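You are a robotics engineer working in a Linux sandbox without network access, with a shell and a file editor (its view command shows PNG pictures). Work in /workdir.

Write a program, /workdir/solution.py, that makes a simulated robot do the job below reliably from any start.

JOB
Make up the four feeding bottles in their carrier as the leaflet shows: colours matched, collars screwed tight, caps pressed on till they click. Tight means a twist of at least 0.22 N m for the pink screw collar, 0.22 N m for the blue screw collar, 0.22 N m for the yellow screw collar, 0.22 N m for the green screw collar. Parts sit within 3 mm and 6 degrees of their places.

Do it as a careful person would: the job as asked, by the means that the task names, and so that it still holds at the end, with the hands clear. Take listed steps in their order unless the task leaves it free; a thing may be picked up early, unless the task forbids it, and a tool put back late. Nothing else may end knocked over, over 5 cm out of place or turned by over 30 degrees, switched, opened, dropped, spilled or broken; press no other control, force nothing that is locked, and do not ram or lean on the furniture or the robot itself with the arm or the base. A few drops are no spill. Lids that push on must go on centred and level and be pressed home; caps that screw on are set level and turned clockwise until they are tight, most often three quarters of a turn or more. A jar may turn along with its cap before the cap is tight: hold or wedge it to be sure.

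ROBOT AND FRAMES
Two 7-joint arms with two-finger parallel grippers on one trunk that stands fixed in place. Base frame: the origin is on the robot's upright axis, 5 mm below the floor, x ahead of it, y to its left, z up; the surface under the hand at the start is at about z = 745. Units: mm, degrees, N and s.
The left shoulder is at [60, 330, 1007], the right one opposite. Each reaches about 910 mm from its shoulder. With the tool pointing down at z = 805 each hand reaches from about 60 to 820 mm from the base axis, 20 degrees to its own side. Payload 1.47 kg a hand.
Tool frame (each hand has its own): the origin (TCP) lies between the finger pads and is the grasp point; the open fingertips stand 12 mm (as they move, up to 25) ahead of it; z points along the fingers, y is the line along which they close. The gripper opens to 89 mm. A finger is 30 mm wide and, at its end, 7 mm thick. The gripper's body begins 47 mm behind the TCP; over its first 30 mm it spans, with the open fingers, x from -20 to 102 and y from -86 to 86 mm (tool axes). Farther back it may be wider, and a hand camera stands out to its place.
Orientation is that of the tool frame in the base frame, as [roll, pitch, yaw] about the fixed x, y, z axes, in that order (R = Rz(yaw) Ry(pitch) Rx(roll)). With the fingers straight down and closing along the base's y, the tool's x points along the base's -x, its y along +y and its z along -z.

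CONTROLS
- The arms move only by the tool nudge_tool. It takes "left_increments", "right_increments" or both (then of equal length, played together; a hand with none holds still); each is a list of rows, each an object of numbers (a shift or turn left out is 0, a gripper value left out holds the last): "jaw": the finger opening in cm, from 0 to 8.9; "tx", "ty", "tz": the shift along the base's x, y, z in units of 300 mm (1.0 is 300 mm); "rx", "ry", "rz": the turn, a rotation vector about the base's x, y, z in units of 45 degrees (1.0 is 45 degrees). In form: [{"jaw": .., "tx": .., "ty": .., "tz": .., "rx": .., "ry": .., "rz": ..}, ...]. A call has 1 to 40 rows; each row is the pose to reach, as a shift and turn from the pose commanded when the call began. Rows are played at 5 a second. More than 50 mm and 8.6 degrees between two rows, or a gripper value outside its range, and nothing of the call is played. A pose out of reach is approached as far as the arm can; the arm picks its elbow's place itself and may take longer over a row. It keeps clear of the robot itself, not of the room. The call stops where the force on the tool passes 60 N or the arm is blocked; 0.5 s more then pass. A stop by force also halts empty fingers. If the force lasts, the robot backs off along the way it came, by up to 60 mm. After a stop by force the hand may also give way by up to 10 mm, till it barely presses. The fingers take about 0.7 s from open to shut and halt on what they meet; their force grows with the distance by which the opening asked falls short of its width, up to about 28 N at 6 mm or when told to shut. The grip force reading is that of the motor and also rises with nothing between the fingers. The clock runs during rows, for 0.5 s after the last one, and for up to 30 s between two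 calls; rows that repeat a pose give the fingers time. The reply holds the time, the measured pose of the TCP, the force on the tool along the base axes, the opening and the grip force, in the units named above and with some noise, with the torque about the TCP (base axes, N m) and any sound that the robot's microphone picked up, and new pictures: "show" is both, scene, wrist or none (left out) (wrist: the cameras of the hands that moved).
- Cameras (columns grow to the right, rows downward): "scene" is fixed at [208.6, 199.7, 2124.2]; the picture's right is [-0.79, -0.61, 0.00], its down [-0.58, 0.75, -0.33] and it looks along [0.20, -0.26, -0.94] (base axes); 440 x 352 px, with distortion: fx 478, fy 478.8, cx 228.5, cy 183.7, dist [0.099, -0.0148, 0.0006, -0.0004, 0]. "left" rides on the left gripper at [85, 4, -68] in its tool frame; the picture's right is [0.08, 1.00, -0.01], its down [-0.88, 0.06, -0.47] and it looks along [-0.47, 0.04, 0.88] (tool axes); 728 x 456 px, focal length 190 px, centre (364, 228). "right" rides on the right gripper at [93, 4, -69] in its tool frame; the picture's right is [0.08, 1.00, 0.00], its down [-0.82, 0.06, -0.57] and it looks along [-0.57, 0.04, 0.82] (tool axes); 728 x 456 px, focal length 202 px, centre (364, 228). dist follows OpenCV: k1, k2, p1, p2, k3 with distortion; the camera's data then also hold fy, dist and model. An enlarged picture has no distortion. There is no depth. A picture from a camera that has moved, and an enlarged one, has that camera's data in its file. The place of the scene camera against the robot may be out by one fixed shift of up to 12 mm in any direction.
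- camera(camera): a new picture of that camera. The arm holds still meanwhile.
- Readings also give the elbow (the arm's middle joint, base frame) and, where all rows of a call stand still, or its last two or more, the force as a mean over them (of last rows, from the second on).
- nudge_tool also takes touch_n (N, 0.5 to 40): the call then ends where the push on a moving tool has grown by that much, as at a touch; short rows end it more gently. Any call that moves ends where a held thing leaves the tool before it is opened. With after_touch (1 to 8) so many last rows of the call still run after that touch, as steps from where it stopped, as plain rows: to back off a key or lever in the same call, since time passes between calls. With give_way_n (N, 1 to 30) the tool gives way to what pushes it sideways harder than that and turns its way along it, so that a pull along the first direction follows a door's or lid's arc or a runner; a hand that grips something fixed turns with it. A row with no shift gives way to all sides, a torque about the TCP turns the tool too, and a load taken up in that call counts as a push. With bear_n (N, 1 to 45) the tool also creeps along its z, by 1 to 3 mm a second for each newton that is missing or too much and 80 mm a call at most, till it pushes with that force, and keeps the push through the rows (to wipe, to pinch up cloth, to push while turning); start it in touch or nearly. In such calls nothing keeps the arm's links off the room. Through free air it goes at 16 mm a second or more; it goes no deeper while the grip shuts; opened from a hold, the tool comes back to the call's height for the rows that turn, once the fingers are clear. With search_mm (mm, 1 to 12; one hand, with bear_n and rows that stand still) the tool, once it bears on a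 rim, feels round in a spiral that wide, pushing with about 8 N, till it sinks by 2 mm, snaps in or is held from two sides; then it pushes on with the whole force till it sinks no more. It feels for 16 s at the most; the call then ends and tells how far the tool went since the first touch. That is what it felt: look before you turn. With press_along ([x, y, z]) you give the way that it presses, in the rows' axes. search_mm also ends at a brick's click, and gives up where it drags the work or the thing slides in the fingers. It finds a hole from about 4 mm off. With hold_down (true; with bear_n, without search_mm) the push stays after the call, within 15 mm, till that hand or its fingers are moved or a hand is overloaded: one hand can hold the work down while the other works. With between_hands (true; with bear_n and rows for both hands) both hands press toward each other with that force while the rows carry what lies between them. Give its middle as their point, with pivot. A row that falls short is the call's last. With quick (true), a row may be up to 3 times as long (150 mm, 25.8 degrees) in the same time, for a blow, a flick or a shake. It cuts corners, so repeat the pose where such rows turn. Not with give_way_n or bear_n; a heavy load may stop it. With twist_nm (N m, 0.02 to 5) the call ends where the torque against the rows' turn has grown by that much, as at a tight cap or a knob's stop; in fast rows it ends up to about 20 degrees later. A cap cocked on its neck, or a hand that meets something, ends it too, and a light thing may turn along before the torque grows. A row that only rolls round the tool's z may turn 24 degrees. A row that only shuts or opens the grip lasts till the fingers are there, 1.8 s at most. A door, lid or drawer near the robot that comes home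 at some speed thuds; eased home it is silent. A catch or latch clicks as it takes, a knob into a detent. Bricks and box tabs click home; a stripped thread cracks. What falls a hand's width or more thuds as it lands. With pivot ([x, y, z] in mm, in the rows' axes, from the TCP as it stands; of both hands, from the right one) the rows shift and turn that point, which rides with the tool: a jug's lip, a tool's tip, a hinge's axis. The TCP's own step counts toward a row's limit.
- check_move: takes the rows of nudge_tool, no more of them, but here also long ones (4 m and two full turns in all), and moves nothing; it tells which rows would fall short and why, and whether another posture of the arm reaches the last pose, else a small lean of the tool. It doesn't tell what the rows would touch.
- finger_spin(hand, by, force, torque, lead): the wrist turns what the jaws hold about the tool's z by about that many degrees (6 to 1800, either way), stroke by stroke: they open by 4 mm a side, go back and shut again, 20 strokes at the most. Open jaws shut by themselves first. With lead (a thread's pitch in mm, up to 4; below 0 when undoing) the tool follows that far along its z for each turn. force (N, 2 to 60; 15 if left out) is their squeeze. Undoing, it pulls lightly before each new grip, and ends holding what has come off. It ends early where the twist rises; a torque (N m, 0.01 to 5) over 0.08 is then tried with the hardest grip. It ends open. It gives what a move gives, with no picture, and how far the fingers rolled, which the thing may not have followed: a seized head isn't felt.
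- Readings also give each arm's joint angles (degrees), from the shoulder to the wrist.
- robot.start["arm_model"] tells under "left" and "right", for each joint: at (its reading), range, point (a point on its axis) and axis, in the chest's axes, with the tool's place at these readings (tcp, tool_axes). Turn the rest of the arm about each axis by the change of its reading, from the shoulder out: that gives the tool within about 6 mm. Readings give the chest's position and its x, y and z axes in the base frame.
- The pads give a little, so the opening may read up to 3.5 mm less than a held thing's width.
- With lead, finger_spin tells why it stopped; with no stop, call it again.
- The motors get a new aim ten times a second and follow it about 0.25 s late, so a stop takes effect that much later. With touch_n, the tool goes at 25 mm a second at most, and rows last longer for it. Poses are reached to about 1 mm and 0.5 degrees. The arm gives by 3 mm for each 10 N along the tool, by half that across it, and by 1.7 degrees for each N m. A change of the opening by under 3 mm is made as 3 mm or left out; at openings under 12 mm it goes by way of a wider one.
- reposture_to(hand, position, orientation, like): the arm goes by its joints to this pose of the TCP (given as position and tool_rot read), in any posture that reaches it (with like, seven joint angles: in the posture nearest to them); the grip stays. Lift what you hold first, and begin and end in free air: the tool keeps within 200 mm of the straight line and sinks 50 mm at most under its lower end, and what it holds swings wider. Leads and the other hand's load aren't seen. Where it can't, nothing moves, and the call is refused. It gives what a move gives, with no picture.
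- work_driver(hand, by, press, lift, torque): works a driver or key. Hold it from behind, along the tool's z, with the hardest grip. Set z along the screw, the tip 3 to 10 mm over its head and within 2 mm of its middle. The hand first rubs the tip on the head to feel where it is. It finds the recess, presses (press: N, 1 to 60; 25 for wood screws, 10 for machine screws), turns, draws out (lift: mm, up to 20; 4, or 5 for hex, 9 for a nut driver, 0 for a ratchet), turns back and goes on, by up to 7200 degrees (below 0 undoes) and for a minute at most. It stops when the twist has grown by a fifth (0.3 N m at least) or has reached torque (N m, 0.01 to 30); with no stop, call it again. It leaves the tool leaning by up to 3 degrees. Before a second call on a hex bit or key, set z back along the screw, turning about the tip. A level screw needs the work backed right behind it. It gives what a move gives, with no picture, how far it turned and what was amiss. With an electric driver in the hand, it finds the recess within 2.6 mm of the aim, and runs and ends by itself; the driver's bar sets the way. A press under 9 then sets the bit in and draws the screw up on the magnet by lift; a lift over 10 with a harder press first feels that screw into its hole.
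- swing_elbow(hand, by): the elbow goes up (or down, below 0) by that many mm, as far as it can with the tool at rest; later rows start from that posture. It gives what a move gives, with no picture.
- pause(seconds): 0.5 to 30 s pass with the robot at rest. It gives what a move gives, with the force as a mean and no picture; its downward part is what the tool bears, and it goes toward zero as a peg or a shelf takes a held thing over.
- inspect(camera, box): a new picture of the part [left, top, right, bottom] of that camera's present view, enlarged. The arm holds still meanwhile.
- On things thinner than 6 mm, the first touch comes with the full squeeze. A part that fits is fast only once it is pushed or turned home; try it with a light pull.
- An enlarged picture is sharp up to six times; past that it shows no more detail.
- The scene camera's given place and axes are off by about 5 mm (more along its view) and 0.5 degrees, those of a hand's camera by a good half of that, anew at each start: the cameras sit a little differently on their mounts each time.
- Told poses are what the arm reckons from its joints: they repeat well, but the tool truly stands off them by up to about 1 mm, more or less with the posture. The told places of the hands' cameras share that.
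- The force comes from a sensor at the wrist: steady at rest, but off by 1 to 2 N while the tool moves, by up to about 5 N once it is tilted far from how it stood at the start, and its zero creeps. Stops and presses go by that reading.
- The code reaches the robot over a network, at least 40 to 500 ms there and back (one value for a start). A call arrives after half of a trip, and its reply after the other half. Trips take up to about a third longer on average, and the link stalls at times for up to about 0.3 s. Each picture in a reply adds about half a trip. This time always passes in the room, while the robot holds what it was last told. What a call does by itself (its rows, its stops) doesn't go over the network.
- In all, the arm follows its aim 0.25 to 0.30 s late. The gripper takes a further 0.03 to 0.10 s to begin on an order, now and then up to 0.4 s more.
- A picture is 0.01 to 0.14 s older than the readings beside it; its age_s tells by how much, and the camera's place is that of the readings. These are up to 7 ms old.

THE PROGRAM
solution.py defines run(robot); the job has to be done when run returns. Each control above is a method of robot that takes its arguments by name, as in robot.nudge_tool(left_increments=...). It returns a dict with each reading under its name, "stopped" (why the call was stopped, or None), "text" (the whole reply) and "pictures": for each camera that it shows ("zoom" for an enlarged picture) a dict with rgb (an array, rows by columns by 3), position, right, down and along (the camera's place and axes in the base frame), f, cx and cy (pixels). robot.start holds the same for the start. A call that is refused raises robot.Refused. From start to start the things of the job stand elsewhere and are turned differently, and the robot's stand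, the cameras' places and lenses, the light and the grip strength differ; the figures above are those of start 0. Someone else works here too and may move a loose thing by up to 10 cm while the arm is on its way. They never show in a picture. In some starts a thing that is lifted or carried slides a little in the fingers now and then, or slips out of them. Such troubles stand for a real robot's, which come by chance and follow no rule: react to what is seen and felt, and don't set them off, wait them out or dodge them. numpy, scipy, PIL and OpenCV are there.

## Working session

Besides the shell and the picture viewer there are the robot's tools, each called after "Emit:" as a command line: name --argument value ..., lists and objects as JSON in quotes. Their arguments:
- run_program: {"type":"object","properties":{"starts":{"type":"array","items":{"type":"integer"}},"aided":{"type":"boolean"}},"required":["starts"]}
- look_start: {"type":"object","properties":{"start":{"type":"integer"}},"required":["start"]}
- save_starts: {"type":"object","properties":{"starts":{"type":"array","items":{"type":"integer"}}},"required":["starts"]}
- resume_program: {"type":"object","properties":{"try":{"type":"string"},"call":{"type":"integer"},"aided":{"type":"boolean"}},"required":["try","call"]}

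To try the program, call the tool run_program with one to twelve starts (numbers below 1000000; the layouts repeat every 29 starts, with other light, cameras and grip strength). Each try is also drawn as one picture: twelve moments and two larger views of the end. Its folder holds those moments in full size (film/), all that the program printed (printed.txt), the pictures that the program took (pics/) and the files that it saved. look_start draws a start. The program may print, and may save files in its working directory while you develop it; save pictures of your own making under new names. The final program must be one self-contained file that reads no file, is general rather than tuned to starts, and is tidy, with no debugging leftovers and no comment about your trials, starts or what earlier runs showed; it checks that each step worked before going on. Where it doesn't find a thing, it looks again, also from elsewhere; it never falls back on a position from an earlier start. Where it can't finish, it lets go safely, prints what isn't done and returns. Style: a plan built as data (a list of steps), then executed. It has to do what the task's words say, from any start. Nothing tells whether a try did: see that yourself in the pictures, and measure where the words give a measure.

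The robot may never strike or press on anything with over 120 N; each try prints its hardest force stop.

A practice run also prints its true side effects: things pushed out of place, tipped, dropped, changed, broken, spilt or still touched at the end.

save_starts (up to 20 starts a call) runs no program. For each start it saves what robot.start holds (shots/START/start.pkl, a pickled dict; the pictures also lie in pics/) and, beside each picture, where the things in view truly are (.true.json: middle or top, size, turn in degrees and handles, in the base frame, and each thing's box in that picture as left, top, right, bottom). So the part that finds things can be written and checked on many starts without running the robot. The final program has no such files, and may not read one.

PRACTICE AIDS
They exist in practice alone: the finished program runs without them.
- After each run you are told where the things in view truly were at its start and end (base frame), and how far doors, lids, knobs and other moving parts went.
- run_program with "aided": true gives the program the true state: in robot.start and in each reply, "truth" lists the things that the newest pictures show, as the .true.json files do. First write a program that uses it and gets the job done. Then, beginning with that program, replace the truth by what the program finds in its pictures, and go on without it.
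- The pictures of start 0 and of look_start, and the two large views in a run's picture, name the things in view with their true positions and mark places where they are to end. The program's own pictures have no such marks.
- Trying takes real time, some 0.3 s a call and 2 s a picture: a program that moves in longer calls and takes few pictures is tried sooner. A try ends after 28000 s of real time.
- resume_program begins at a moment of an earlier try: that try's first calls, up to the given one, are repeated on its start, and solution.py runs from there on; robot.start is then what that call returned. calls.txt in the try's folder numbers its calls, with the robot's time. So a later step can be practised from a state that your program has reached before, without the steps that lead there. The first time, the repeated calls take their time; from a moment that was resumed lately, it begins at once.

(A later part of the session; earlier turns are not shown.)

```bash
cd /workdir && cat dev/src/f_hand.py
```

```text
# ---------------------------------------------------------------- gripping and moving

# Bands that the fingers may take: (z that the fingertips reach, z of the band's other end, radius, cost).
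BANDS = {BOTTLE: ((64, 85, 26.4, 0), (26, 4, 27.35, 1)),
         TUBE: ((64.8, 73.5, 10.9, 0), (57, 70, 21.1, 0.3), (48, 72, 21.1, 1.2), (68, 56, 21.1, 1.5),
                (22, 52, 3.9, 0.8), (9, 39, 3.9, 0.8), (-4, 28, 3.9, 1), (44, 20, 3.9, 0.5), (24, 4, 3.9, 0.8)),
         TEAT: ((5, 16, 15.8, 0), (8, -3, 21, 1)),
         COLLAR: ((3.5, 16, 27.3, 0), (13, 0, 27.3, 1)),
         CAP: ((4.5, 17, 26.75, 0), (14, 0, 26.75, 1)),
         RING: ((8, 25, 32.4, 0),)}
SUNK = {BOTTLE: 26, TUBE: 62}       # how much of a seated part is inside the one below it
HOLDING_BANDS = ((56, 85, 26.4, 0), (44, 85, 26.4, 0))
DROP = 16                           # the most that a part may be left to sink onto its seat
SQUEEZE = {TEAT: 2.0, CAP: 3.0}     # how far the jaws may close on parts that a hard grip would put out of round
TILTS = (0, 12, -12, 22, -22, 32, -32, 45, -45, 58, -58, 70, -70, 82, -82)
SPINS = np.arange(0, 360, 10)
RUN_UP = 45                         # from how far a hand goes along its fingers to a part that has fallen over
SPARE = 11                          # how much wider than a part the jaws open


@dataclass(eq=False)
class Grip:
    part: Part              # in the tool frame
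    width: float
    cost: float = 0.0
    proud: float = 0.0      # how far above its seat the part has to be let go

    def pose(self, part, y):
        """The tool pose that has this grip on a part and closes as nearly as it can along y."""
        R = frame(np.broadcast_to(part.axis, np.shape(y)), y) @ frame(self.part.axis, Y).T
        return part.foot - R @ self.part.foot, R


def grips(part, bands=None, tilts=TILTS):
    """Grips on a part; a tilted finger reaches just as deep with its corner as a straight one."""
    found = []
    for (tip, end, radius, cost), tilt in product(bands or BANDS[part.kind], tilts):
        side, slope, width = np.copysign(1, tilt), np.tan(np.radians(abs(tilt))) + 1e-9, 2 * radius * part.size
        axis = np.sign(end - tip) * leaning(180 - tilt, 0)
        proud = max(SUNK.get(part.kind, 0) - tip, 0) * part.size if end > tip else np.inf
        deep = np.clip(0.17 * abs(end - tip) * (1 / slope - slope), -11, 15)
        shallow = [abs(end - tip) / 2 / slope - depth for depth in (8, 4.5) if not bands and abs(tilt) > 50]
        for inset in [deep] + [inset for inset in shallow if inset > deep + 2.5]:
            reached = [-15 * side, 0, fingertip(width)] + inset * side * leaning(90 - tilt, 0)
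            found.append(Grip(replace(part, foot=reached - axis * tip * part.size, axis=axis), width,
                              cost + abs(tilt) / 60 + (inset - deep) / 12, proud))
    return found


def pokes(part, z):
    """Grips that set the nearly shut fingertips on a part's axis at the height z."""
    return grips(part, ((z, z + 0.01, 7, 0),), TILTS[:7])


@dataclass(eq=False)
class Stance:
    """A hand's pose and posture for one grip."""
    hand: "Hand"
    grip: Grip
    p: np.ndarray
    R: np.ndarray
    q: np.ndarray
    spin: int
    cost: float

    def balls(self):
        return self.hand.balls(self.p[None], self.R[None], self.q[None], self.grip.width + SPARE)[0]


class Hand:
    """One arm with its gripper and camera."""

    def __init__(self, robot, side):
        self.robot, self.side, self.sign = robot, side, 1 if side == "left" else -1
        self.chain, self.lens, self.held = Chain(robot.start, side), Lens(), None
        self.note(robot.start)
        self.aim = self.p, self.R
        self.picture = robot.start["pictures"][side]
        self.camera = (self.picture["position"] - self.p) @ self.R
        self.camera_axes = self.R.T @ np.array([self.picture[k] for k in ("right", "down", "along")]).T

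    def note(self, reply):
        self.p, rpy, q, self.force, self.torque, self.opening, self.squeeze = (
            np.array(reply[f"{self.side}_{name}"], float)
            for name in ("position", "tool_rot", "joint angles", "force", "torque", "opening", "grip_force"))
        self.R, self.q = Rot.from_euler("xyz", rpy, degrees=True).as_matrix(), np.radians(q)
        self.reply, self.heard = reply, " ".join(line for line in reply["text"].splitlines() if line.startswith("heard"))
        told(self, reply)  #dev

    @property
    def load(self):
        return self.held.part.carried(self.p, self.R)

    def balls(self, p, R, q=None, opening=None):
        """The gripper as balls at rows of poses, and the arm too where its posture is given."""
        opening = self.opening if opening is None else opening
        balls = carried(np.vstack([finger_balls(opening), palm_balls(opening, self.camera)]), p, R)
        return balls if q is None else np.concatenate([balls, arm_balls(self.chain, q)], 1)

    def hang(self, R):
        """How far the fingertips, or what they hold, reach below the TCP."""
        return max(25, -self.held.part.carried(0, R).cloud()[:, 2].min() if self.held else 0)

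    def body(self):
        return self.balls(self.p[None], self.R[None], self.q[None])[0]

    def play(self, poses, jaw=None, loaded=False, **stops):
        """Run through poses, one a row; tells whether the last was reached without a stop."""
        while poses:
            p, R = self.aim
            turns = Rot.from_matrix([pose[1] @ R.T for pose in poses[:40]]).as_rotvec(degrees=True)
            count = max(1, np.append(length(turns) > 110, True).argmax())
            rows = [dict(zip(("tx", "ty", "tz", "rx", "ry", "rz"), map(float, [*(pose[0] - p) / 300, *spin / 45])))
                    for pose, spin in zip(poses[:count], turns)]
            if jaw is not None:
                rows[0]["jaw"] = float(np.clip(jaw / 10, 0, 8.9))
            reply = self.robot.nudge_tool(**{f"{self.side}_increments": rows}, **stops)
            self.note(reply)
            (p, R), poses, jaw = poses[count - 1], poses[count:], None
            slip = Rot.from_matrix(self.R @ R.T).as_rotvec()
            if reply["stopped"] or (not loaded and (length(self.p - p) > 4 or length(slip) > 0.04)):
                log("   short", self.side, p, self.p, np.degrees(length(slip)))  #dev
                self.aim = self.p, self.R
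                return False
            trust = 0 if loaded else 0.25
            self.aim = p + trust * (self.p - p), Rot.from_rotvec(trust * slip).as_matrix() @ R
        return True

    def go(self, p, R=None, pace=35, **options):
        return self.play(paced([self.aim, (p, self.aim[1] if R is None else R)], pace), **options)

    def feel(self, p, R, way=Z, gently=10, touch=4.0):
        """Go to a pose against the given way, slowly at the last, until a touch; returns what is left to go."""
        slow = (p + way * np.clip((self.aim[0] - p) @ way, 0, gently), R)
        self.play(paced([self.aim, slow], 15) + paced([slow, (p, R)], 2.5), touch_n=touch)
        return (self.p - p) @ way

    def set_jaw(self, opening, **options):
        self.play([self.aim], jaw=opening, **options)

    def has(self, grip):
        """Whether the fingers' opening and force fit a grip."""
        soft = grip.part.kind in SQUEEZE
        return abs(self.opening - grip.width) < 4.5 and self.squeeze > (0.6 if soft else 8)

    def reposture(self, p, R, q):
        log("   reposture", self.side, p, np.degrees(self.q), np.degrees(q))  #dev
        self.note(self.robot.reposture_to(hand=self.side, position=p.tolist(), like=np.degrees(q).tolist(),
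                                          orientation=Rot.from_matrix(R).as_euler("xyz", degrees=True).tolist()))
        self.aim = self.p, self.R

    def look(self, points, margin, blinds):
        """An enlarged picture that takes in the points with a margin round them."""
        local = ((np.atleast_2d(points) - self.p) @ self.R - self.camera) @ self.camera_axes
        scale = self.picture["f"] / np.maximum(local[:, 2:], 30)
        pixels = local[:, :2] * scale + (self.picture["cx"], self.picture["cy"])
        size = np.array(self.picture["rgb"].shape[1::-1])
        low = np.clip((pixels - margin * scale).min(0), 0, size - 40)
        return self.zoom([*low, *np.clip((pixels + margin * scale).max(0), low + 40, size)], blinds)

    def zoom(self, box, blinds):
        reply = self.robot.inspect(camera=self.side, box=[int(edge) for edge in box])
        return View(reply["pictures"]["zoom"], self.lens, blinds)


def paced(poses, pace, degrees=7.0):
    """Rows along a path of poses, no more than pace mm and so many degrees apart."""
    points, turns = np.array([pose[0] for pose in poses]), Rot.from_matrix([pose[1] for pose in poses])
    rows = np.maximum(length(np.diff(points, axis=0)) / pace, np.degrees((turns[1:] * turns[:-1].inv()).magnitude()) / degrees)
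    clock = np.r_[0, np.cumsum(rows + 1e-6)]
    ticks = np.linspace(0, clock[-1], int(np.ceil(clock[-1])) + 1)[1:]
    return list(zip(np.array([np.interp(ticks, clock, c) for c in points.T]).T, Slerp(clock, turns)(ticks).as_matrix()))


def outward(hand, point, tilt):
    """Tool axes that point down, tilted away from the hand's shoulder, with the camera on the far side."""
    away = point - hand.chain.points[0]
    return turn(Z, np.degrees(np.arctan2(away[1], away[0]))) @ turn(Y, -tilt) @ np.diag([1.0, -1, -1])


def gaps(tree, balls):
    """Least gap between each row of balls and a cloud of points."""
    return (np.minimum(tree.query(balls[..., :3], distance_upper_bound=balls[..., 3].max() + 25)[0], 99) - balls[..., 3]).min(1)


class Arms:
    """Both hands, moved clear of the scene and of each other."""

    def __init__(self, robot):
        self.hands = [Hand(robot, side) for side in ("left", "right")]
        self.scene = None

    def other(self, hand):
        return self.hands[hand is self.hands[0]]

    def home(self, hand):
        p = hand.chain.points[0] + [300, 210 * hand.sign, 20]
        R = outward(hand, p, 10)
        return p, R, hand.chain.solve(p[None], R[None])[0][0]

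    def park(self, hand):
        p, R, q = self.home(hand)
        if length(hand.p - p) > 20:
            self.travel(hand, p, R, q)

    def look(self, hand, points, margin):
        return hand.look(points, margin, np.vstack([h.body() for h in self.hands]))

    def stances(self, hand, part, choices, own=(), aloft=False):
        """Every clear and reachable way for a hand to have one of the grips on a part, best first."""
        level = unit(np.cross(Z, part.axis)) if 5 < part.tilt < 175 else Y
        around, stack = self.scene.obstacles([part, *own]), cKDTree(np.vstack([p.cloud() for p in (part, *own)]))
        itself, found = cKDTree(part.cloud()), []
        for grip in choices:
            p, R = grip.pose(part, turn(part.axis, SPINS) @ level)
            wide = grip.width + SPARE
            fingers = carried(np.vstack([finger_balls(grip.width), finger_balls(wide)]), p, R)
            palm = palm_balls(wide, hand.camera)
            palm = carried(np.vstack([palm, palm - [0, 0, RUN_UP, 0]]) if part.fallen and not aloft else palm, p, R)
            above = np.minimum(*((b[..., 2] - b[..., 3] - self.scene.floor(b)).min(1) - spare
                                 for b, spare in ((fingers, 1.5), (palm, 4))))
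            fits = np.flatnonzero((above > 0) & (R[:, 2, 2] < 0.05))
            if len(fits) and gaps(itself, fingers[:1])[0] > -1.5:
                room = np.minimum(gaps(around, fingers[fits]), gaps(around, palm[fits]) - 2)
                room = np.minimum(room, 4 * gaps(stack, palm[fits]) - 4)
                found += [Stance(hand, grip, p[i], R[i], None, SPINS[i], 3 * np.exp(-gap / 3) + R[i, 2, 1] ** 2 * (not aloft))
                          for i, gap in zip(fits, room) if gap > 1]
        if not found:
            return []
        p, R = np.array([s.p for s in found]), np.array([s.R for s in found])
        q, strain = hand.chain.solve(p, R)
        if not aloft:
            lifted, high = (hand.chain.solve(np.c_[p[:, :2], z], R, q, 20)[1]
                            for z in (p[:, 2] + 90, np.maximum(p[:, 2], self.scene.table + 235)))
            strain = np.maximum(strain, lifted) + 2 * np.isinf(high)
            idle = self.other(hand)
            parked = idle.balls(*(a[None] for a in self.home(idle)))[0]
            strain[gap_between(hand.balls(p, R, q)[:, -22:], parked[-22:]) < 50] = np.inf
        arm = arm_balls(hand.chain, q)
        strain[np.minimum(gaps(around, arm), (arm[..., 2] - arm[..., 3]).min(1) - self.scene.table) < 20] = np.inf
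        found = [replace(s, q=q[i], cost=s.cost + 0.6 * strain[i]) for i, s in enumerate(found) if strain[i] < np.inf]
        return sorted(found, key=lambda s: s.cost + s.grip.cost)

    def room(self, hand, p, R, around):
        """Clearance of a hand and its load at rows of poses."""
        balls = hand.balls(p, R, opening=hand.opening if hand.held else 70)
        if hand.held:
            points = hand.held.part.cloud()[::23]
            balls = np.concatenate([balls, carried(np.c_[points, np.full(len(points), 6.0)], p, R)], 1)
        return np.minimum(gaps(around, balls), gap_between(balls, self.other(hand).body()))

    def travel(self, hand, p, R, q=None, jaw=None):
        """Go straight up, across at a clear height with the wrist turning as its joints allow, and down."""
        q = hand.chain.solve(p[None], R[None])[0][0] if q is None else q
        around, routes = self.scene and self.scene.obstacles(), []
        ends = np.array([hand.aim[0], p])
        lowest = ends[:, 2].max()
        if around:
            far = length((p - hand.p)[:2]) > 130
            lowest = self.scene.table + 135 * self.scene.size + hand.hang(hand.R) if far else ends[:, 2].min()
        for level in lowest + np.arange(0, 220, 15):
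            ends[:, 2] = np.maximum(ends[:, 2], level)
            line, turns = hand.chain.swing(ends, np.array([hand.aim[1], R]), [hand.q, q])
            line[:, 2] = np.maximum(line[:, 2], np.linspace(*line[[0, -1], 2], len(line)))
            routes.append((self.room(hand, line, turns, around).min() if around else np.inf, line, turns))
            if routes[-1][0] > 12:
                break
        room, line, turns = max(routes, key=lambda route: route[0])
        if room < 3:
            raise Trouble(f"the {hand.side} hand has no clear way")
        rise, cross = paced([hand.aim, (line[0], turns[0])], 35), paced(list(zip(line, turns)), 42)
        sink = paced([cross[-1], (p, R)], 35)
        arrived = hand.play(rise + cross + sink + sink[-1:], jaw=jaw)
        self.check_load(hand)
        if not arrived:
            if hand.p[2] < line[0, 2] - 15:
                raise Trouble(f"the {hand.side} hand was held up on its way")
            hand.reposture(line[-1] + Z * 30, R, q)
            if not hand.go(p, R):
                raise Trouble(f"the {hand.side} hand did not reach its goal")
            self.check_load(hand)

    @staticmethod
    def check_load(hand):
        if hand.held and not (hand.squeeze > 0.6 and hand.opening > 4):
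            name, hand.held = hand.held.part.kind.name, None
            raise Trouble(f"the {name} slipped out of the {hand.side} hand")

    def hover(self, stance, target, jaw=None):
        """Travel to a clear spot over a stance from which the camera sees a target past the fingers."""
        hand, R = stance.hand, stance.R
        back = -unit((R[:, 0] + R[:, 2] * (R[2, 0] > 0)) * [1, 1, 0])
        offsets = grid(np.arange(30, 260, 10), np.arange(0, 181, 15), np.arange(-90, 91, 30))
        spots = (stance.p + offsets @ [Z, back, np.cross(Z, back)])[np.argsort(np.abs(offsets) @ [1, 1, 2.5])]
        sight = (target - spots) @ R - hand.camera
        blinds = np.vstack([finger_balls(jaw or hand.opening), palm_balls(jaw or hand.opening, hand.camera)[:-2]])
        rays = blinds[:, :3] - hand.camera
        beside = angle(sight[:, None], rays) - np.degrees(blinds[:, 3] / length(rays))
        good = (beside.min(1) > 7) & (angle(sight, Z * 22 - hand.camera) > 19) & (angle(sight, hand.camera_axes[:, 2]) < 40)
        near = [part for part in self.scene.loose + self.scene.stacked() if length((part.foot - target)[:2]) < 170]
        top = max([target[2]] + [part.cloud()[:, 2].max() for part in near])
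        spots = spots[good & (spots[:, 2] > top + 14 + hand.hang(R))][:200]
        if len(spots):
            turns = np.broadcast_to(R, (len(spots), 3, 3))
            strain = hand.chain.solve(spots, turns, [stance.q] * len(spots), 20)[1]
            spots = spots[(self.room(hand, spots, turns, self.scene.obstacles()) > 12) & (strain < np.inf)]
        if not len(spots):
            raise Trouble("there is no clear spot to look from")
        self.travel(hand, spots[0], R, stance.q, jaw)

    def lower(self, hand, p, R, way=Z, **options):
        """From a hover, go over a pose and feel down to it, lastly against a way; returns what is left to go."""
        entry = p + way * RUN_UP
        path = [hand.aim, (np.r_[entry[:2], hand.aim[0][2]], R)] + [(entry, R)] * bool(way[2] < 0.999)
        if not hand.play(paced(path, 20)):
            self.check_load(hand)
            raise Trouble(f"the {hand.side} hand did not get over its goal")
        left = hand.feel(p, R, way, **options)
        self.check_load(hand)
        return left

    def lift(self, hand, rise):
        start = hand.aim[0], hand.aim[1]
        clear, top = (start[0] + Z * min(rise, 36), start[1]), (start[0] + Z * rise, start[1])
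        hand.play(paced([start, clear], 12) + paced([clear, top], 30))
        self.check_load(hand)
```

```bash
cd /workdir && sed -n 1,330p dev/src/g_job.py
```

```text
# ---------------------------------------------------------------- the job

TABLE_GUESS = 740
STATIONS = ((360, 140), (600, 140), (600, 420), (360, 420))
TIGHT, FIRM = 0.3, 0.5      # twists: the least that is accepted, and what is aimed for
PRESS = 52                  # the hardest push on a cap


class Job(Arms):
    """The steps of the job. Each one checks its own result and raises Trouble if it is not good."""

    def __init__(self, robot):
        super().__init__(robot)
        self.unfolded = self.oriented = False
        self.surveys, self.origin, self.positioned = 0, None, None
        self.turned, self.fast = Counter(), {COLLAR: [], CAP: []}
        self.troubles, self.random = [], np.random.default_rng(0)

    def whim(self):
        """A random cost that grows with each failure, so that the next try differs from the last."""
        return 0.5 * len(self.troubles) * self.random.random()

    # ---- finding things

    def unfold(self):
        """Bring both arms into an elbow-up posture, with the cameras on the far side of the hands."""
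        for hand in sorted(self.hands, key=lambda hand: -hand.sign * hand.p[1]):
            p = hand.chain.points[0] + [390, 0, 45]
            hand.go(p, pace=45)
            hand.reposture(p, outward(hand, p, 0), Chain.EASY)
        self.unfolded = True

    def survey(self):
        """Pictures of the whole table top, from somewhat different places each time."""
        shift = np.array([(0, 0), (50, 45), (-20, -35), (75, -10)][self.surveys % 4])
        self.surveys += 1
        views = []
        for hand in sorted(self.hands, key=lambda hand: hand.sign * hand.p[1]):
            for x, y in STATIONS + shift:
                R = outward(hand, hand.chain.points[0] + X, 25)
                self.travel(hand, np.array([x, y * hand.sign, TABLE_GUESS + 260.0]), R, jaw=89)
                views.append(hand.zoom((108, 0, 620, 320), np.vstack([h.body() for h in self.hands])))
            self.park(hand)
        return views

    def get_bearings(self):
        """Find the carrier, calibrate both cameras on it, feel its height, and then find everything else."""
        self.scene = None
        views = self.survey()
        carrier, view = spot_carrier(views[:2] + views[4:6], TABLE_GUESS, (0.9, 0.95, 1, 1.05, 1.1))
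        carrier, close, plate = carrier.refit([view], (3, 3, 0.01), 3, 0.03), {}, None
        if carrier.match < 0.4:
            raise Trouble("the carrier was not found")
        for hand in self.hands:
            self.park(self.other(hand))
            close[hand] = [self.view_carrier(hand, carrier, *pose) for pose in ((-90, 175), (0, 270), (90, 175))]
            carrier = calibrate(hand.lens, close[hand], carrier, plate)
            plate = carrier.centre[2] + PLATE * carrier.size
            view = close[hand][1]
            white = np.median(view.read(view.rgb, view.pixels(np.r_[carrier.centre[:2], plate] + circle(15, 3) * 15)), 0)
            hand.lens.gain = white.mean() / white
        self.map_scene(views, carrier, [BOTTLE])
        found = []
        for hand in self.hands[::-1]:
            felt = self.touch_plate(hand)
            found.append(calibrate(hand.lens, close[hand], carrier, felt))
            log("calibrated", hand.side, hand.lens.error, found[-1].centre, found[-1].yaw, "%.3f" % found[-1].size, felt)  #dev
            seen = found[-1].refit([self.view_carrier(hand, carrier, 0, 175)], (3, 3, 1), 1)
            if seen.match < 0.45 or abs(felt - plate) > 9.5:
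                raise Trouble("the carrier is not where it was seen")
        self.map_scene(views, Carrier((found[0].centre + found[1].centre) / 2, found[1].yaw,
                                      (found[0].size + found[1].size) / 2), SEATS)
        self.oriented = True

    def map_scene(self, views, carrier, kinds):
        scene = Scene(carrier)
        scene.find_fixtures(views)
        scene.name_pockets(views)
        scene.take_stock(views, kinds)
        self.scene = scene

    def view_carrier(self, hand, carrier, spin, rise):
        far = length((carrier.centre - hand.chain.points[0])[:2])
        R = outward(hand, carrier.centre, np.clip((far - 620) / 6, 0, 35))
        self.travel(hand, carrier.centre + R[:, 2] / R[2, 2] * rise, R @ turn(Z, spin), jaw=89)
        return self.look(hand, [ring.middle for ring in carrier.rings()], 50)

    def touch_plate(self, hand):
        """The height of the carrier's plate, felt between its rings."""
        spot = Part(POST, self.scene.carrier.centre + Z * (PLATE + 3 - height(POST)) * self.scene.size, Z, self.scene.size)
        stance = self.best(self.stances(hand, spot, pokes(spot, height(POST))), "touch the carrier")
        self.park(self.other(hand))
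        self.travel(hand, stance.p + Z * 130, stance.R, stance.q, jaw=stance.grip.width)
        hand.go(stance.p + Z * 45)
        left = hand.feel(stance.p - Z * 15, stance.R, gently=22)
        self.lift(hand, 100)
        return spot.at(height(POST))[2] - 15 + left

    def look_again(self):
        """Find the carrier and the loose parts afresh."""
        views, scene = self.survey(), self.scene
        guesses = [scene.carrier, spot_carrier(views[:2] + views[4:6], scene.table, [scene.size])[0]]
        fits = []
        for guess in guesses:
            trial = copy(scene)
            trial.move_carrier(guess)
            near = sorted(views, key=lambda view: -view.trust(guess.centre))[:3]
            fits.append(trial.carrier.refit(near, (4, 4, 0.1), 2, cover=trial.stacked()))
        log("carrier again", *[(c.centre, c.yaw, c.match) for c in fits])  #dev
        scene.move_carrier(max(fits, key=lambda carrier: carrier.match))
        scene.find_fixtures(views)
        scene.take_stock(views, SEATS)

    def sight_stack(self, view, colour, cover=()):
        """Bring the places of the carrier and of one pocket's stack up to date from a close picture."""
        scene = self.scene
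        carrier = scene.carrier.refit([view], (2, 2, 0.2), 1, cover=[*cover, *scene.stacked()])
        log("carrier", carrier.centre, "%.1f %.2f" % (carrier.yaw, carrier.match))  #dev
        if carrier.match > 0.4:
            scene.move_carrier(carrier)
        stack = scene.stacks[colour] or [scene.ring(colour)]
        cover = [*cover, *scene.stacked(but=colour), *(r for r in scene.carrier.rings() if scene.stacks[colour])]
        stack = fit([view], lambda v: [part.moved(v) for part in stack], (1.5, 1.5, 0.01), cover)
        if not shows([view], stack[-1]):
            if scene.stacks[colour] and colour not in self.fast.get(stack[-1].kind, ()):
                scene.stacks[colour].pop()
            raise Trouble(f"the {colour} pocket is not as it was left")
        if scene.stacks[colour]:
            scene.stacks[colour] = stack
        else:
            scene.move_carrier(replace(scene.carrier, centre=scene.carrier.centre + stack[0].foot - scene.ring(colour).foot))

    # ---- choosing

    def best(self, stances, purpose):
        if not stances:
            raise Trouble(f"no hand can {purpose}")
        return min(stances, key=lambda s: s.cost + s.grip.cost + self.whim())

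    def placings(self, hand, choices, kind, colour):
        """Stances that set a part on its seat, for those grips that leave its foot free."""
        choices = [grip for grip in choices if grip.proud < DROP and grip.part.axis[2] < -0.2]
        return self.stances(hand, self.scene.seat(kind, colour), choices, self.scene.stacks[colour])

    def choose(self, kind, pockets):
        """The part to take next, the stance to take it in, and its pocket.

        A part that sits badly in the carrier comes first, then those that have fallen over, then far pockets.
        """
        pockets = sorted(pockets, key=lambda colour: -self.scene.ring(colour).foot[0])
        parts = [part for part in self.scene.loose if part.kind is kind]
        parts = [part for part in parts if self.scene.on_carrier(part.middle)] or parts
        rounds = [([part], pockets) for part in parts if part.fallen] + [(parts, [colour]) for colour in pockets]
        choices = grips(Part(kind, 0 * Z, Z, self.scene.size))

        @lru_cache(None)
        def placing_costs(hand, colour):
            return {s.grip: s.cost for s in self.placings(hand, choices, kind, colour)[::-1]}

        for candidates, colours in rounds:
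            options = []
            for part, hand in product(candidates, self.hands):
                matching = [colour for colour in colours if own_colour(kind, colour) == part.colour]
                usable = [grip for grip in choices if part.fallen or (grip.part.axis[2] < -0.6 and grip.proud < DROP)]
                for stance, colour in product(self.stances(hand, part, usable, self.under(part)) if matching else (), matching):
                    cost = placing_costs(hand, colour).get(stance.grip, np.inf)
                    if part.fallen:
                        passed_on = placing_costs(self.other(hand), colour)
                        cost = min([cost] + [3.5 + grip.cost + c for grip, c in passed_on.items() if stance.grip.proud > 10])
                    options.append((cost + stance.cost + stance.grip.cost + self.whim(), part, stance, colour))
            options = [option for option in options if option[0] < np.inf]
            if options:
                log("choice", *[(o[0], o[1].foot, o[1].tilt, o[2].hand.side, angle(o[2].grip.part.axis, -Z), o[2].grip.width, o[2].spin, o[2].cost, o[3]) for o in [min(options, key=lambda option: option[0])]][0])  #dev
                return min(options, key=lambda option: option[0])[1:]
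        raise Trouble(f"no {kind.name} was found that a hand can take")

    def under(self, part):
        """The stack that a part is perched on, if any."""
        return [p for p in self.scene.stacked() if length((p.foot - part.middle)[:2]) < 20]

    # ---- taking and placing

    def grasp(self, hand, part, grip):
        """Shut the fingers on a part and check that they have it."""
        hand.set_jaw(grip.width - SQUEEZE.get(part.kind, grip.width))
        log("grasp", part.kind.name, "width %.1f opening %.1f force %.1f" % (grip.width, hand.opening, hand.squeeze), hand.force)  #dev
        if not hand.has(grip):
            raise Trouble(f"the fingers missed the {part.kind.name}")
        hand.held = replace(grip, part=part.carried(-hand.p @ hand.R, hand.R.T))

    def pick(self, part, stance):
        """Look at a loose part from close by, take it and lift it."""
        hand, scene = stance.hand, self.scene
        self.park(self.other(hand))
        views = []
        for _ in range(3):
            self.hover(stance, part.at(part.kind.core[1]), jaw=stance.grip.width + SPARE)
            views.append(self.look(hand, [part.foot, part.at(height(part.kind))], 42))
            others = [p for p in scene.loose if p is not part]
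            cover = [p for p in others + scene.stacked() if length(p.foot - part.foot) < 160]
            standing = part.tilt < 8 and part.foot[2] < scene.floor(part.foot) + 2
            start = replace(part, foot=np.r_[part.foot[:2], scene.floor(part.foot)]) if standing else part
            seen = refit(views[-1:], start, (3, 3, 0.7 if standing else 2.5), 1.5 if standing else 5, cover)
            if not shows(views[-1:], seen):
                raise Trouble(f"the {part.kind.name} is not where it was seen")
            part, scene.loose = seen, others + [seen]
            same = self.stances(hand, part, [stance.grip], self.under(part))
            alike = [s for s in same if angle(s.R[:, 1], stance.R[:, 1]) < 25]
            stance = self.best(alike or same, f"take the {part.kind.name}")
            if alike:
                break
        left = self.lower(hand, stance.p, stance.R, -stance.R[:, 2] if part.fallen else Z, gently=5)
        if left > 2.5:
            raise Trouble(f"the fingers met something beside the {part.kind.name}")
        self.grasp(hand, part, stance.grip)
        self.origin, scene.loose = part, others
        self.lift(hand, 85)

    def sight_load(self, hand, view):
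        """Measure how a part really sits in the fingers."""
        def posed(v):
            spin = Rot.from_rotvec([v[4], v[3], 0], degrees=True).as_matrix()
            pivot = Z * (fingertip(hand.opening) - 6)
            return [hand.held.part.carried(pivot - spin @ pivot + v[:3], spin).carried(hand.p, hand.R)]

        fits = [fit([view], posed, spread)[0] for spread in ((1.5, 0.6, 1.0, 2, 0.7), (4, 0.6, 5, 8, 1))]
        seen = fits[bool(fits[1].match > fits[0].match + 0.06)]
        log("load", (seen.middle - hand.load.middle) @ hand.R, "lean %.1f" % angle(seen.axis, hand.load.axis), "%.2f %.2f" % (fits[0].match, fits[1].match))  #dev
        if not shows([view], seen):
            raise Trouble(f"the {seen.kind.name} is not seen in the fingers")
        hand.held = replace(hand.held, part=seen.carried(-hand.p @ hand.R, hand.R.T))

    def hand_over(self, giver, colour):
        """Pass a part to the other hand, in a grip from which that one can set it in place."""
        taker, part = self.other(giver), giver.load
        placing = {s.grip: s.cost for s in self.placings(taker, grips(part), part.kind, colour)[::-1]}
        meeting, options = np.array([470, 0, self.scene.table + 290]), []
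        for axis in leaning(*grid([50, 70, 90, 110], 90 * taker.sign + np.array([-25, 0, 25])).T):
            shown = replace(part, axis=axis, foot=meeting - axis * height(part.kind) / 2)
            takes = self.stances(taker, shown, list(placing), aloft=True)[:60]
            for give in self.stances(giver, shown, [giver.held], aloft=True)[:16:2] if takes else ():
                apart = gap_between(np.array([take.balls() for take in takes]), give.balls())
                options += [(give.cost + take.cost + take.grip.cost + placing[take.grip] + 3 * np.exp(-gap / 4), give, take)
                            for take, gap in zip(takes, apart) if gap > 2]
        if not options:
            raise Trouble(f"the {part.kind.name} cannot be passed to the other hand")
        _, give, take = min(options, key=lambda option: option[0])
        log("handover", give.p, give.R[:, 2], take.p, take.R[:, 2], np.degrees(give.q), np.degrees(take.q))  #dev
        way = -take.R[:, 2]
        self.travel(giver, give.p, give.R, give.q)
        self.travel(taker, take.p + way * 55, take.R, take.q, jaw=take.grip.width + SPARE)
        ends = [giver.load.foot, giver.load.at(height(part.kind))]
        self.sight_load(giver, self.look(giver, ends, 40))
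        view = self.look(taker, ends, 40)
        seen = refit([view], giver.load, (1.5, 1.5, 1.5), 1.5)
        if not shows([view], seen):
            raise Trouble(f"the {part.kind.name} is not seen in the other hand")
        p, R = take.grip.pose(seen, take.R[:, 1])
        taker.go(p + way * 45, R)
        if taker.feel(p, R, way) > 2.5:
            taker.go(p + way * 70)
            raise Trouble("the hands met too early")
        try:
            self.grasp(taker, seen, take.grip)
            giver.set_jaw(giver.held.width + 16)
            giver.held = None
        finally:
            empty = giver if taker.held else taker
            empty.go(empty.aim[0] - empty.R[:, 2] * 80, pace=20)
        self.park(giver)
        return taker

    def place(self, hand, colour):
        """Set the part in a hand on its seat, let go, and look whether it sits."""
        kind, scene = hand.held.part.kind, self.scene
        stance = self.best(self.placings(hand, [hand.held], kind, colour), f"set the {kind.name} in place")
        for attempt in range(5):
            top = (scene.stacks[colour] or [scene.ring(colour)])[-1]
            self.hover(stance, top.at(height(top.kind)))
            view = self.look(hand, [hand.load.foot, hand.load.at(height(kind)), top.at(height(top.kind)), scene.ring(colour).foot], 38)
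            self.sight_load(hand, view)
            self.sight_stack(view, colour, [hand.load])
            seat = scene.seat(kind, colour)
            p, R = hand.held.pose(seat.moved(Z * hand.held.proud), stance.R[:, 1])
            if angle(R[:, 2], stance.R[:, 2]) > 5:
                stance = self.best(self.placings(hand, [hand.held], kind, colour), f"set the {kind.name} in place")
                continue
            nudge = leaning(90, 120 * attempt) * (attempt > 1)
            left = self.lower(hand, p + nudge - Z * 0.7, R, gently=15) - 0.7
            log("placed", kind.name, colour, "left %.1f" % left, hand.p - p, hand.force)  #dev
            if left < (6.5 if kind is CAP else 3):
                break
            self.lift(hand, 30)
        else:
            raise Trouble(f"the {kind.name} does not go onto its seat")
        hand.set_jaw(hand.held.width + SPARE)
        hand.held = None
        scene.stacks[colour].append(seat)
        self.lift(hand, 36)
        self.check_top(stance, colour, 6.5 if kind is CAP else 2.5)

    def check_top(self, stance, colour, proud):
        """Look whether the top part of a stack sits centred, level and no more than so proud of its seat."""
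        scene = self.scene
        seat = scene.stacks[colour][-1]
        self.hover(stance, seat.at(height(seat.kind)))
        view = self.look(stance.hand, [seat.at(height(seat.kind)), scene.ring(colour).foot], 42)
        scene.stacks[colour].pop()
        cover = scene.stacked() + scene.carrier.rings()
        fits = [refit([view], seat, *spread, cover) for spread in (((1.5, 1.5, 1), 1), ((3, 3, 4), 6))]
        seen = fits[bool(fits[1].match > fits[0].match + 0.06)]
        off = seen.at(seen.kind.core[1]) - seat.at(seat.kind.core[1])
        log("top", seat.kind.name, colour, off, "tilt %.1f" % seen.tilt, "%.2f %.2f" % (fits[0].match, fits[1].match))  #dev
        if not shows([view], seen):
            raise Trouble(f"the {seat.kind.name} is not on the {colour} bottle")
        if length(off[:2]) > 4 or off[2] > proud or seen.tilt > 5:
            scene.loose.append(seen)
            raise Askew(f"the {seat.kind.name} of the {colour} bottle sits askew")
        scene.stacks[colour].append(seat)

    def put_back(self, hand):
        """Set the part in a hand down where it was taken from, or as near to that as there is room."""
        scene, kind = self.scene, hand.held.part.kind
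        around = scene.obstacles()
        spots = self.origin.middle * [1, 1, 0] + grid(*[np.arange(-400, 401, 20)] * 2, [0])
        spots = spots[scene.on_tray(spots, -45)]
        spots[:, 2] = scene.floor(spots)
        spots = spots[around.query(spots + Z * 25)[0] > 45]
        near = spots[np.argsort(length(spots - hand.chain.points[0] - X * 450))[:6]]
```

```bash
cd /workdir && sed -n 331,660p dev/src/g_job.py
```

```text
        for spot, tilt, heading in product(near, (0, *kind.tilts)[kind is TUBE:], (180, 90, 270, 0)):
            axis = leaning(tilt, heading)
            foot = spot + (Z * rest_height(kind, tilt) - axis * [1, 1, 0] * height(kind) / 2) * scene.size
            for stance in self.stances(hand, replace(hand.load, foot=foot, axis=axis), [hand.held])[:1]:
                self.park(self.other(hand))
                self.travel(hand, stance.p + Z * 70, stance.R, stance.q)
                hand.feel(stance.p - Z * 3, stance.R)
                return

    def add(self, kind):
        """Take one part of a kind and set it in a pocket that lacks it."""
        part, stance, colour = self.choose(kind, self.lacking(kind))
        self.pick(part, stance)
        hand = stance.hand
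        if not self.placings(hand, [hand.held], kind, colour):
            hand = self.hand_over(hand, colour)
        self.place(hand, colour)

    # ---- screwing

    def plan_twist(self, colour):
        """A stance that holds a bottle from the side, and the other hand's stances along a stroke on its collar."""
        bottle, collar = self.scene.seat(BOTTLE, colour), self.scene.seat(COLLAR, colour).moved(-Z * 4)
        stack, options = [self.scene.seat(kind, colour) for kind in (BOTTLE, TUBE, TEAT, COLLAR)], []
        for holder, turner in permutations(self.hands):
            holds = self.stances(holder, bottle, grips(bottle, HOLDING_BANDS, (72, 80, 87)), stack)[:16]
            turns = self.stances(turner, collar, grips(collar, BANDS[COLLAR][:1], TILTS[:7] + (40,)), stack) if holds else []
            balls = np.array([stance.balls() for stance in turns])
            for hold in holds if turns else ():
                apart = np.minimum(*(gap_between(balls + [0, 0, rise, 0], hold.balls()) for rise in (0, 30)))
                free = {(stance.grip, stance.spin): stance for stance, gap in zip(turns, apart) if gap > 7}
                for stance in free.values():
                    stroke = [stance]
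                    while len(stroke) < 12 and (after := free.get((stance.grip, (stroke[-1].spin - 10) % 360))):
                        if np.abs(after.q - stroke[-1].q).max() > 0.6:
                            break
                        stroke.append(after)
                        cost = hold.cost + 2 * stance.grip.cost + max(s.cost for s in stroke) + 10 / (len(stroke) - 1)
                        options.append((cost, hold, list(stroke)))
        return min([option for option in options if len(option[2]) > 3], key=lambda option: option[0], default=None)

    def screw(self, colour):
        """Hold a bottle with one hand and screw its collar tight with the other."""
        plan, scene = self.plan_twist(colour), self.scene
        if not plan:
            raise Trouble(f"the hands cannot both get at the {colour} bottle")
        _, hold, stroke = plan
        holder, middle = hold.hand, stroke[len(stroke) // 2]
        turner, grip = middle.hand, middle.grip
        log("twist", colour, plan[0], holder.side, hold.R[:, 2], hold.p, np.degrees(hold.q), "turner tilt", angle(grip.part.axis, -Z), len(stroke))  #dev
        self.park(turner)
        self.travel(holder, hold.p + Z * 125, hold.R, hold.q, jaw=hold.grip.width + SPARE + 2)
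        if self.lower(holder, hold.p, hold.R, gently=0, touch=6) > 3:
            raise Trouble(f"the hand met something beside the {colour} bottle")
        holder.set_jaw(0, loaded=True)
        log("holder", holder.opening, holder.squeeze, holder.force, np.degrees(holder.q))  #dev
        if not holder.has(hold.grip):
            raise Trouble(f"the fingers missed the {colour} bottle")
        collar = scene.stacks[colour][-1]
        self.hover(middle, collar.at(height(COLLAR)), jaw=grip.width + SPARE)
        view = self.look(turner, collar.middle, 50)
        collar = refit([view], collar, (2, 2, 1), 1, scene.stacked()[:0] + scene.stacks[colour][:-1])
        if not shows([view], collar):
            raise Trouble(f"the {colour} collar is not seen on its bottle")
        collar = replace(collar, foot=collar.middle - Z * length(collar.middle - collar.foot), axis=Z)
        if self.lower(turner, *grip.pose(collar, middle.R[:, 1]), gently=0) > 2.5:
            raise Trouble(f"the fingers met something beside the {colour} collar")
        twist = self.wind(holder, stroke, collar, colour)
        scene.stacks[colour][-1] = scene.seat(COLLAR, colour).moved(Z * (TIGHT_SEAT - SEATS[COLLAR]) * scene.size)
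        self.lift(turner, 45)
        holder.set_jaw(hold.grip.width + SPARE + 2)
        self.hover(middle, collar.at(height(COLLAR)))
        view = self.look(turner, collar.middle, 50)
        seen = refit([view], scene.stacks[colour][-1], (2, 2, 3), 3, scene.stacks[colour][:-1])
        log("screwed", colour, "twist %.2f" % twist, self.turned[colour], seen.foot - scene.stacks[colour][-1].foot, seen.tilt, seen.match)  #dev
        self.park(turner)
        self.lift(holder, 125)
        if twist < TIGHT:
            raise Trouble(f"the {colour} collar does not come tight")
        self.fast[COLLAR].append(colour)

    def wind(self, holder, stroke, collar, colour):
        """Turn a collar clockwise, stroke by stroke, until it is firm; returns the twist that the holder felt."""
        turner, grip, sweep = stroke[0].hand, stroke[0].grip, 10 * (len(stroke) - 1)

        def pose(done):
            return grip.pose(collar.moved(-Z * LEAD * (wound + done) / 360), turn(Z, -done) @ stroke[0].R[:, 1])

        def felt():
            """The twists about the collar's axis that the two hands feel."""
            holder.note(turner.reply)
            return np.array([sign * (hand.torque + np.cross(hand.p - collar.foot, hand.force) / 1000)[2]
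                             for hand, sign in ((turner, 1), (holder, -1))])

        def finished():
            return max(twists) >= FIRM or sum(twist >= TIGHT for twist in twists) > 3 or len(twists) > 30

        wound, done, twists = 0.0, sweep / 2, [0.0]
        while wound < 800 and not finished():
            turner.play(paced([turner.aim] + [pose(a) for a in np.linspace(done, 0, 12)], 20))
            slack, done = felt(), 0.0
            turner.set_jaw(0, loaded=True)
            if not turner.has(grip):
                raise Trouble(f"the fingers missed the {colour} collar")
            while done < sweep - 2 and not finished():
                if twists[-1] < 0.1:
                    free = turner.play([pose(a) for a in np.arange(sweep, done, -4)[::-1]], loaded=True, twist_nm=0.1)
                    done = angle(turner.R[:, 1], stroke[0].R[:, 1])
                    if free:
                        break
                done += 2
                turner.play([pose(done)], loaded=True)
                twists.append((felt() - slack).min())
                log("   snug %.0f twist %.2f %.2f" % (wound + done, *(felt() - slack)), turner.force)  #dev
            log("   stroke %.0f twist %.2f %.2f" % (wound + done, *(felt() - slack)), turner.force, turner.opening)  #dev
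            turner.set_jaw(grip.width + 8, loaded=True)
            wound += done
            self.turned[colour] += done
        return max(twists)

    # ---- capping

    def press(self, colour):
        """Push a cap home with the fingertips, keeping them over its middle as the arm gives."""
        cap = self.scene.stacks[colour][-1]
        stances = [replace(stance, cost=stance.cost + length(hand.p - cap.foot) / 500) for hand in self.hands
                   for stance in self.stances(hand, cap, pokes(cap, height(CAP)), self.scene.stacks[colour])]
        stance = self.best(stances, f"press the {colour} bottle's cap")
        hand = stance.hand
        self.park(self.other(hand))
        self.travel(hand, stance.p + Z * 25, stance.R, stance.q, jaw=stance.grip.width)
        slack = hand.force[2]
        left = hand.feel(stance.p - Z * 3, stance.R, gently=15)
        log("press from %.1f" % (left - 3), hand.side, angle(stance.R[:, 2], -Z))  #dev
        if left > 13:
            raise Trouble(f"the fingers met something over the {colour} bottle")
        drift, heard = np.zeros(3), hand.heard
        for _ in range(24):
            if "snap" in heard or "click" in heard or hand.force[2] - slack > PRESS - 4 or hand.p[2] < stance.p[2] - 8:
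                break
            off = (stance.p - hand.p) * [1, 1, 0]
            drift += 0.3 * off
            hand.play([(hand.aim[0] + 0.7 * off + drift - Z * 3.5, stance.R @ hand.R.T @ hand.aim[1])], loaded=True)
            heard += hand.heard
            log("   push", hand.p - stance.p, hand.force, hand.heard)  #dev
        hand.play(paced([hand.aim, (stance.p + Z * 5, stance.R)], 8), loaded=True)
        self.lift(hand, 25)
        self.check_top(stance, colour, 2.5)
        if "snap" not in heard and "click" not in heard:
            raise Trouble(f"the cap of the {colour} bottle did not click")
        self.fast[CAP].append(colour)

    # ---- the carrier

    def workable(self, carrier):
        """Whether both hands could get at every bottle, with the carrier at a place."""
        scene = self.scene
        self.scene = copy(scene)
        self.scene.move_carrier(carrier)
        self.scene.loose = [part for part in scene.loose if part.kind in (COLLAR, CAP)]
        self.scene.stacks = {c: [self.scene.seat(kind, c) for kind in (BOTTLE, TEAT, COLLAR)] for c in COLOURS}
        far_first = sorted(set(COLOURS) - set(self.fast[COLLAR]), key=lambda colour: -self.scene.ring(colour).foot[0])
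        good = all((plan := self.plan_twist(colour)) and len(plan[2]) > 5 and plan[0] < 7 for colour in far_first)
        self.scene = scene
        return good

    def free_places(self):
        """Places that the carrier can be slid to in a straight line, with how far each is."""
        scene, start = self.scene, self.scene.carrier
        low = np.vstack([scene.fixtures(), *(part.cloud()[::5] for part in scene.loose)])
        low = low[(low[:, 2] < scene.table + 60) & (length(low - start.centre) < 330)]
        table = Delaunay(scene.fixtures()[::3, :2])
        sides, places = np.multiply(CARRIER, scene.size), []
        for x, y, yaw in grid(np.arange(-160, 61, 10), np.arange(-100, 101, 10), np.arange(-24, 25, 6)):
            shift = np.array([x, y, 0])
            if table.find_simplex((start.centre + shift - X * 60)[:2]) >= 0 and not any(
                    within(low, start.centre + shift * k, start.yaw + yaw * k, sides + 14 * k).any() for k in (1, 0.75, 0.5, 0.25)):
                places.append((length(shift), replace(start, centre=start.centre + shift, yaw=start.yaw + yaw)))
        return places

    def carrier_is_positioned(self):
        unmoved = self.positioned and length(self.positioned.centre - self.scene.carrier.centre) < 15
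        return unmoved or len(self.fast[COLLAR]) == 4

    def position_carrier(self):
        """Slide the carrier nearer, no farther than needed, if both hands could not get at every bottle."""
        def stretch(carrier):
            reach = max(length((ring.foot - hand.chain.points[0])[:2]) for ring in carrier.rings() for hand in self.hands)
            return abs(reach - 680) + abs((carrier.yaw + 45) % 90 - 45)

        places = self.free_places()
        goals = [min(near, key=stretch) for limit in (42, 70, 100, 170) if (near := [c for far, c in places if far <= limit])]
        goal = next((goal for goal in [self.scene.carrier, *goals] if self.workable(goal)), self.scene.carrier)
        if goal is self.scene.carrier:
            self.positioned = goal
            return
        log("slide", self.scene.carrier, goal)  #dev
        moved, options = copy(self.scene), []
        moved.move_carrier(goal)
        for hand, colour in product(self.hands, COLOURS):
            ring = self.scene.ring(colour)
            for stance in self.stances(hand, ring, grips(ring), self.scene.stacks[colour])[:20]:
                p, R = stance.grip.pose(moved.ring(colour), turn(Z, goal.yaw - self.scene.carrier.yaw) @ stance.R[:, 1])
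                options.append((stance.cost + stance.grip.cost, colour, stance, paced([(stance.p, stance.R), (p, R)], 10, 2)))
        bystanders = cKDTree(np.vstack([self.scene.fixtures(), *(part.cloud() for part in self.scene.loose)]))
        for _, colour, stance, path in sorted(options, key=lambda option: option[0]):
            hand, ring = stance.hand, self.scene.ring(colour)
            if gaps(bystanders, hand.balls(*map(np.array, zip(*path)), opening=stance.grip.width + SPARE)).min() > 6:
                self.park(self.other(hand))
                self.hover(stance, ring.at(height(RING)), jaw=stance.grip.width + SPARE)
                self.sight_stack(self.look(hand, ring.middle, 70), colour)
                if self.lower(hand, *stance.grip.pose(self.scene.ring(colour), stance.R[:, 1])) > 3:
                    raise Trouble("the fingers met something beside the carrier's ring")
                hand.set_jaw(0)
                slid = hand.has(stance.grip) and hand.play(path, touch_n=12)
                hand.set_jaw(stance.grip.width + SPARE)
                self.lift(hand, 60)
                if not slid:
                    raise Trouble("the carrier did not slide")
                self.scene = moved
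                seen = goal.refit([self.view_carrier(hand, goal, 0, 200)], (4, 4, 0.1), 3, cover=moved.stacked())
                if seen.match < 0.45:
                    raise Trouble("the carrier is not where it was slid to")
                self.positioned = seen
                return moved.move_carrier(seen)
        raise Trouble("no hand can slide the carrier")

    # ---- steps and their retries

    def lacking(self, kind):
        """The pockets whose stacks have no part of a kind yet."""
        return [colour for colour, stack in self.scene.stacks.items() if len(stack) <= list(SEATS).index(kind)]

    def add_fastened(self, kind, fasten):
        """Fasten a collar or cap that is on its seat, or else set the next one there."""
        loose = [colour for colour in COLOURS if colour not in self.lacking(kind) + self.fast[kind]]
        if loose:
            fasten(self, loose[0])
        else:
            self.add(kind)

    def stand_clear(self):
        """Set down whatever is held, let go, and take both hands out of the way, the upper one first."""
        for hand in sorted(self.hands, key=lambda hand: (bool(hand.held), -hand.p[2])):
            if hand.held:
                self.put_back(hand)
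                hand.held = None
            if hand.squeeze > 0.6:
                hand.set_jaw(hand.opening + SPARE + 2)
            if hand.p[2] < TABLE_GUESS + 200:
                self.lift(hand, 60)
            self.park(hand)

    def attempt(self, step):
        """Make one move toward a step's goal. After trouble, stand clear and look again first."""
        try:
            if self.troubles and not isinstance(self.troubles[-1], Askew):
                self.stand_clear()
                if self.oriented:
                    self.look_again()
                self.troubles[-1] = Askew()
            else:
                mark(self, step, len(self.troubles))  #dev
                step.action(self, *step.arguments)
                self.troubles = []
        except (Trouble, self.hands[0].robot.Refused) as trouble:
            self.troubles.append(trouble)
            print(f"{step.title}: {trouble}")
            log("TROUBLE", step.title, trouble)  #dev

    def finish(self):
        for _ in range(3):
            try:
                return self.stand_clear()
            except (Trouble, self.hands[0].robot.Refused) as trouble:
                print(f"take the hands clear: {trouble}")

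    def left_to_do(self):
        if not self.scene:
            return ["the carrier and the parts were not found"]
        lacks = {colour: [f"no {kind.name}" for kind in list(SEATS)[len(stack):]]
                 + ["not screwed tight"] * (colour not in self.fast[COLLAR]) + ["not clicked shut"] * (colour not in self.fast[CAP])
                 for colour, stack in self.scene.stacks.items()}
        return [f"the {colour} pocket ({', '.join(items)})" for colour, items in lacks.items() if items]


@dataclass(frozen=True)
class Step:
    title: str
    done: object            # tells from a job whether the step's goal holds
    action: object          # a method of Job that brings the goal nearer
    arguments: tuple = ()


PLAN = [Step("unfold the arms", lambda job: job.unfolded, Job.unfold),
        Step("find the carrier and the parts", lambda job: job.oriented, Job.get_bearings),
        Step("have the carrier within reach", Job.carrier_is_positioned, Job.position_carrier),
        Step("stand the bottles in their pockets", lambda job: not job.lacking(BOTTLE), Job.add, (BOTTLE,)),
        Step("put in the vent tubes", lambda job: not job.lacking(TUBE), Job.add, (TUBE,)),
        Step("put on the teats", lambda job: not job.lacking(TEAT), Job.add, (TEAT,)),
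        Step("screw on the collars", lambda job: len(job.fast[COLLAR]) == 4, Job.add_fastened, (COLLAR, Job.screw)),
        Step("press on the caps", lambda job: len(job.fast[CAP]) == 4, Job.add_fastened, (CAP, Job.press))]
MOST_MOVES, MOST_TROUBLES = 90, 6


def run(robot):
    job = Job(robot)
    for _ in range(MOST_MOVES):
        step = next((step for step in PLAN if not step.done(job)), None)
        if not step or len(job.troubles) >= MOST_TROUBLES:
            break
        job.attempt(step)
    job.finish()
    print("\n".join(f"Not done: {item}" for item in job.left_to_do()) or "All four bottles are made up.")
```

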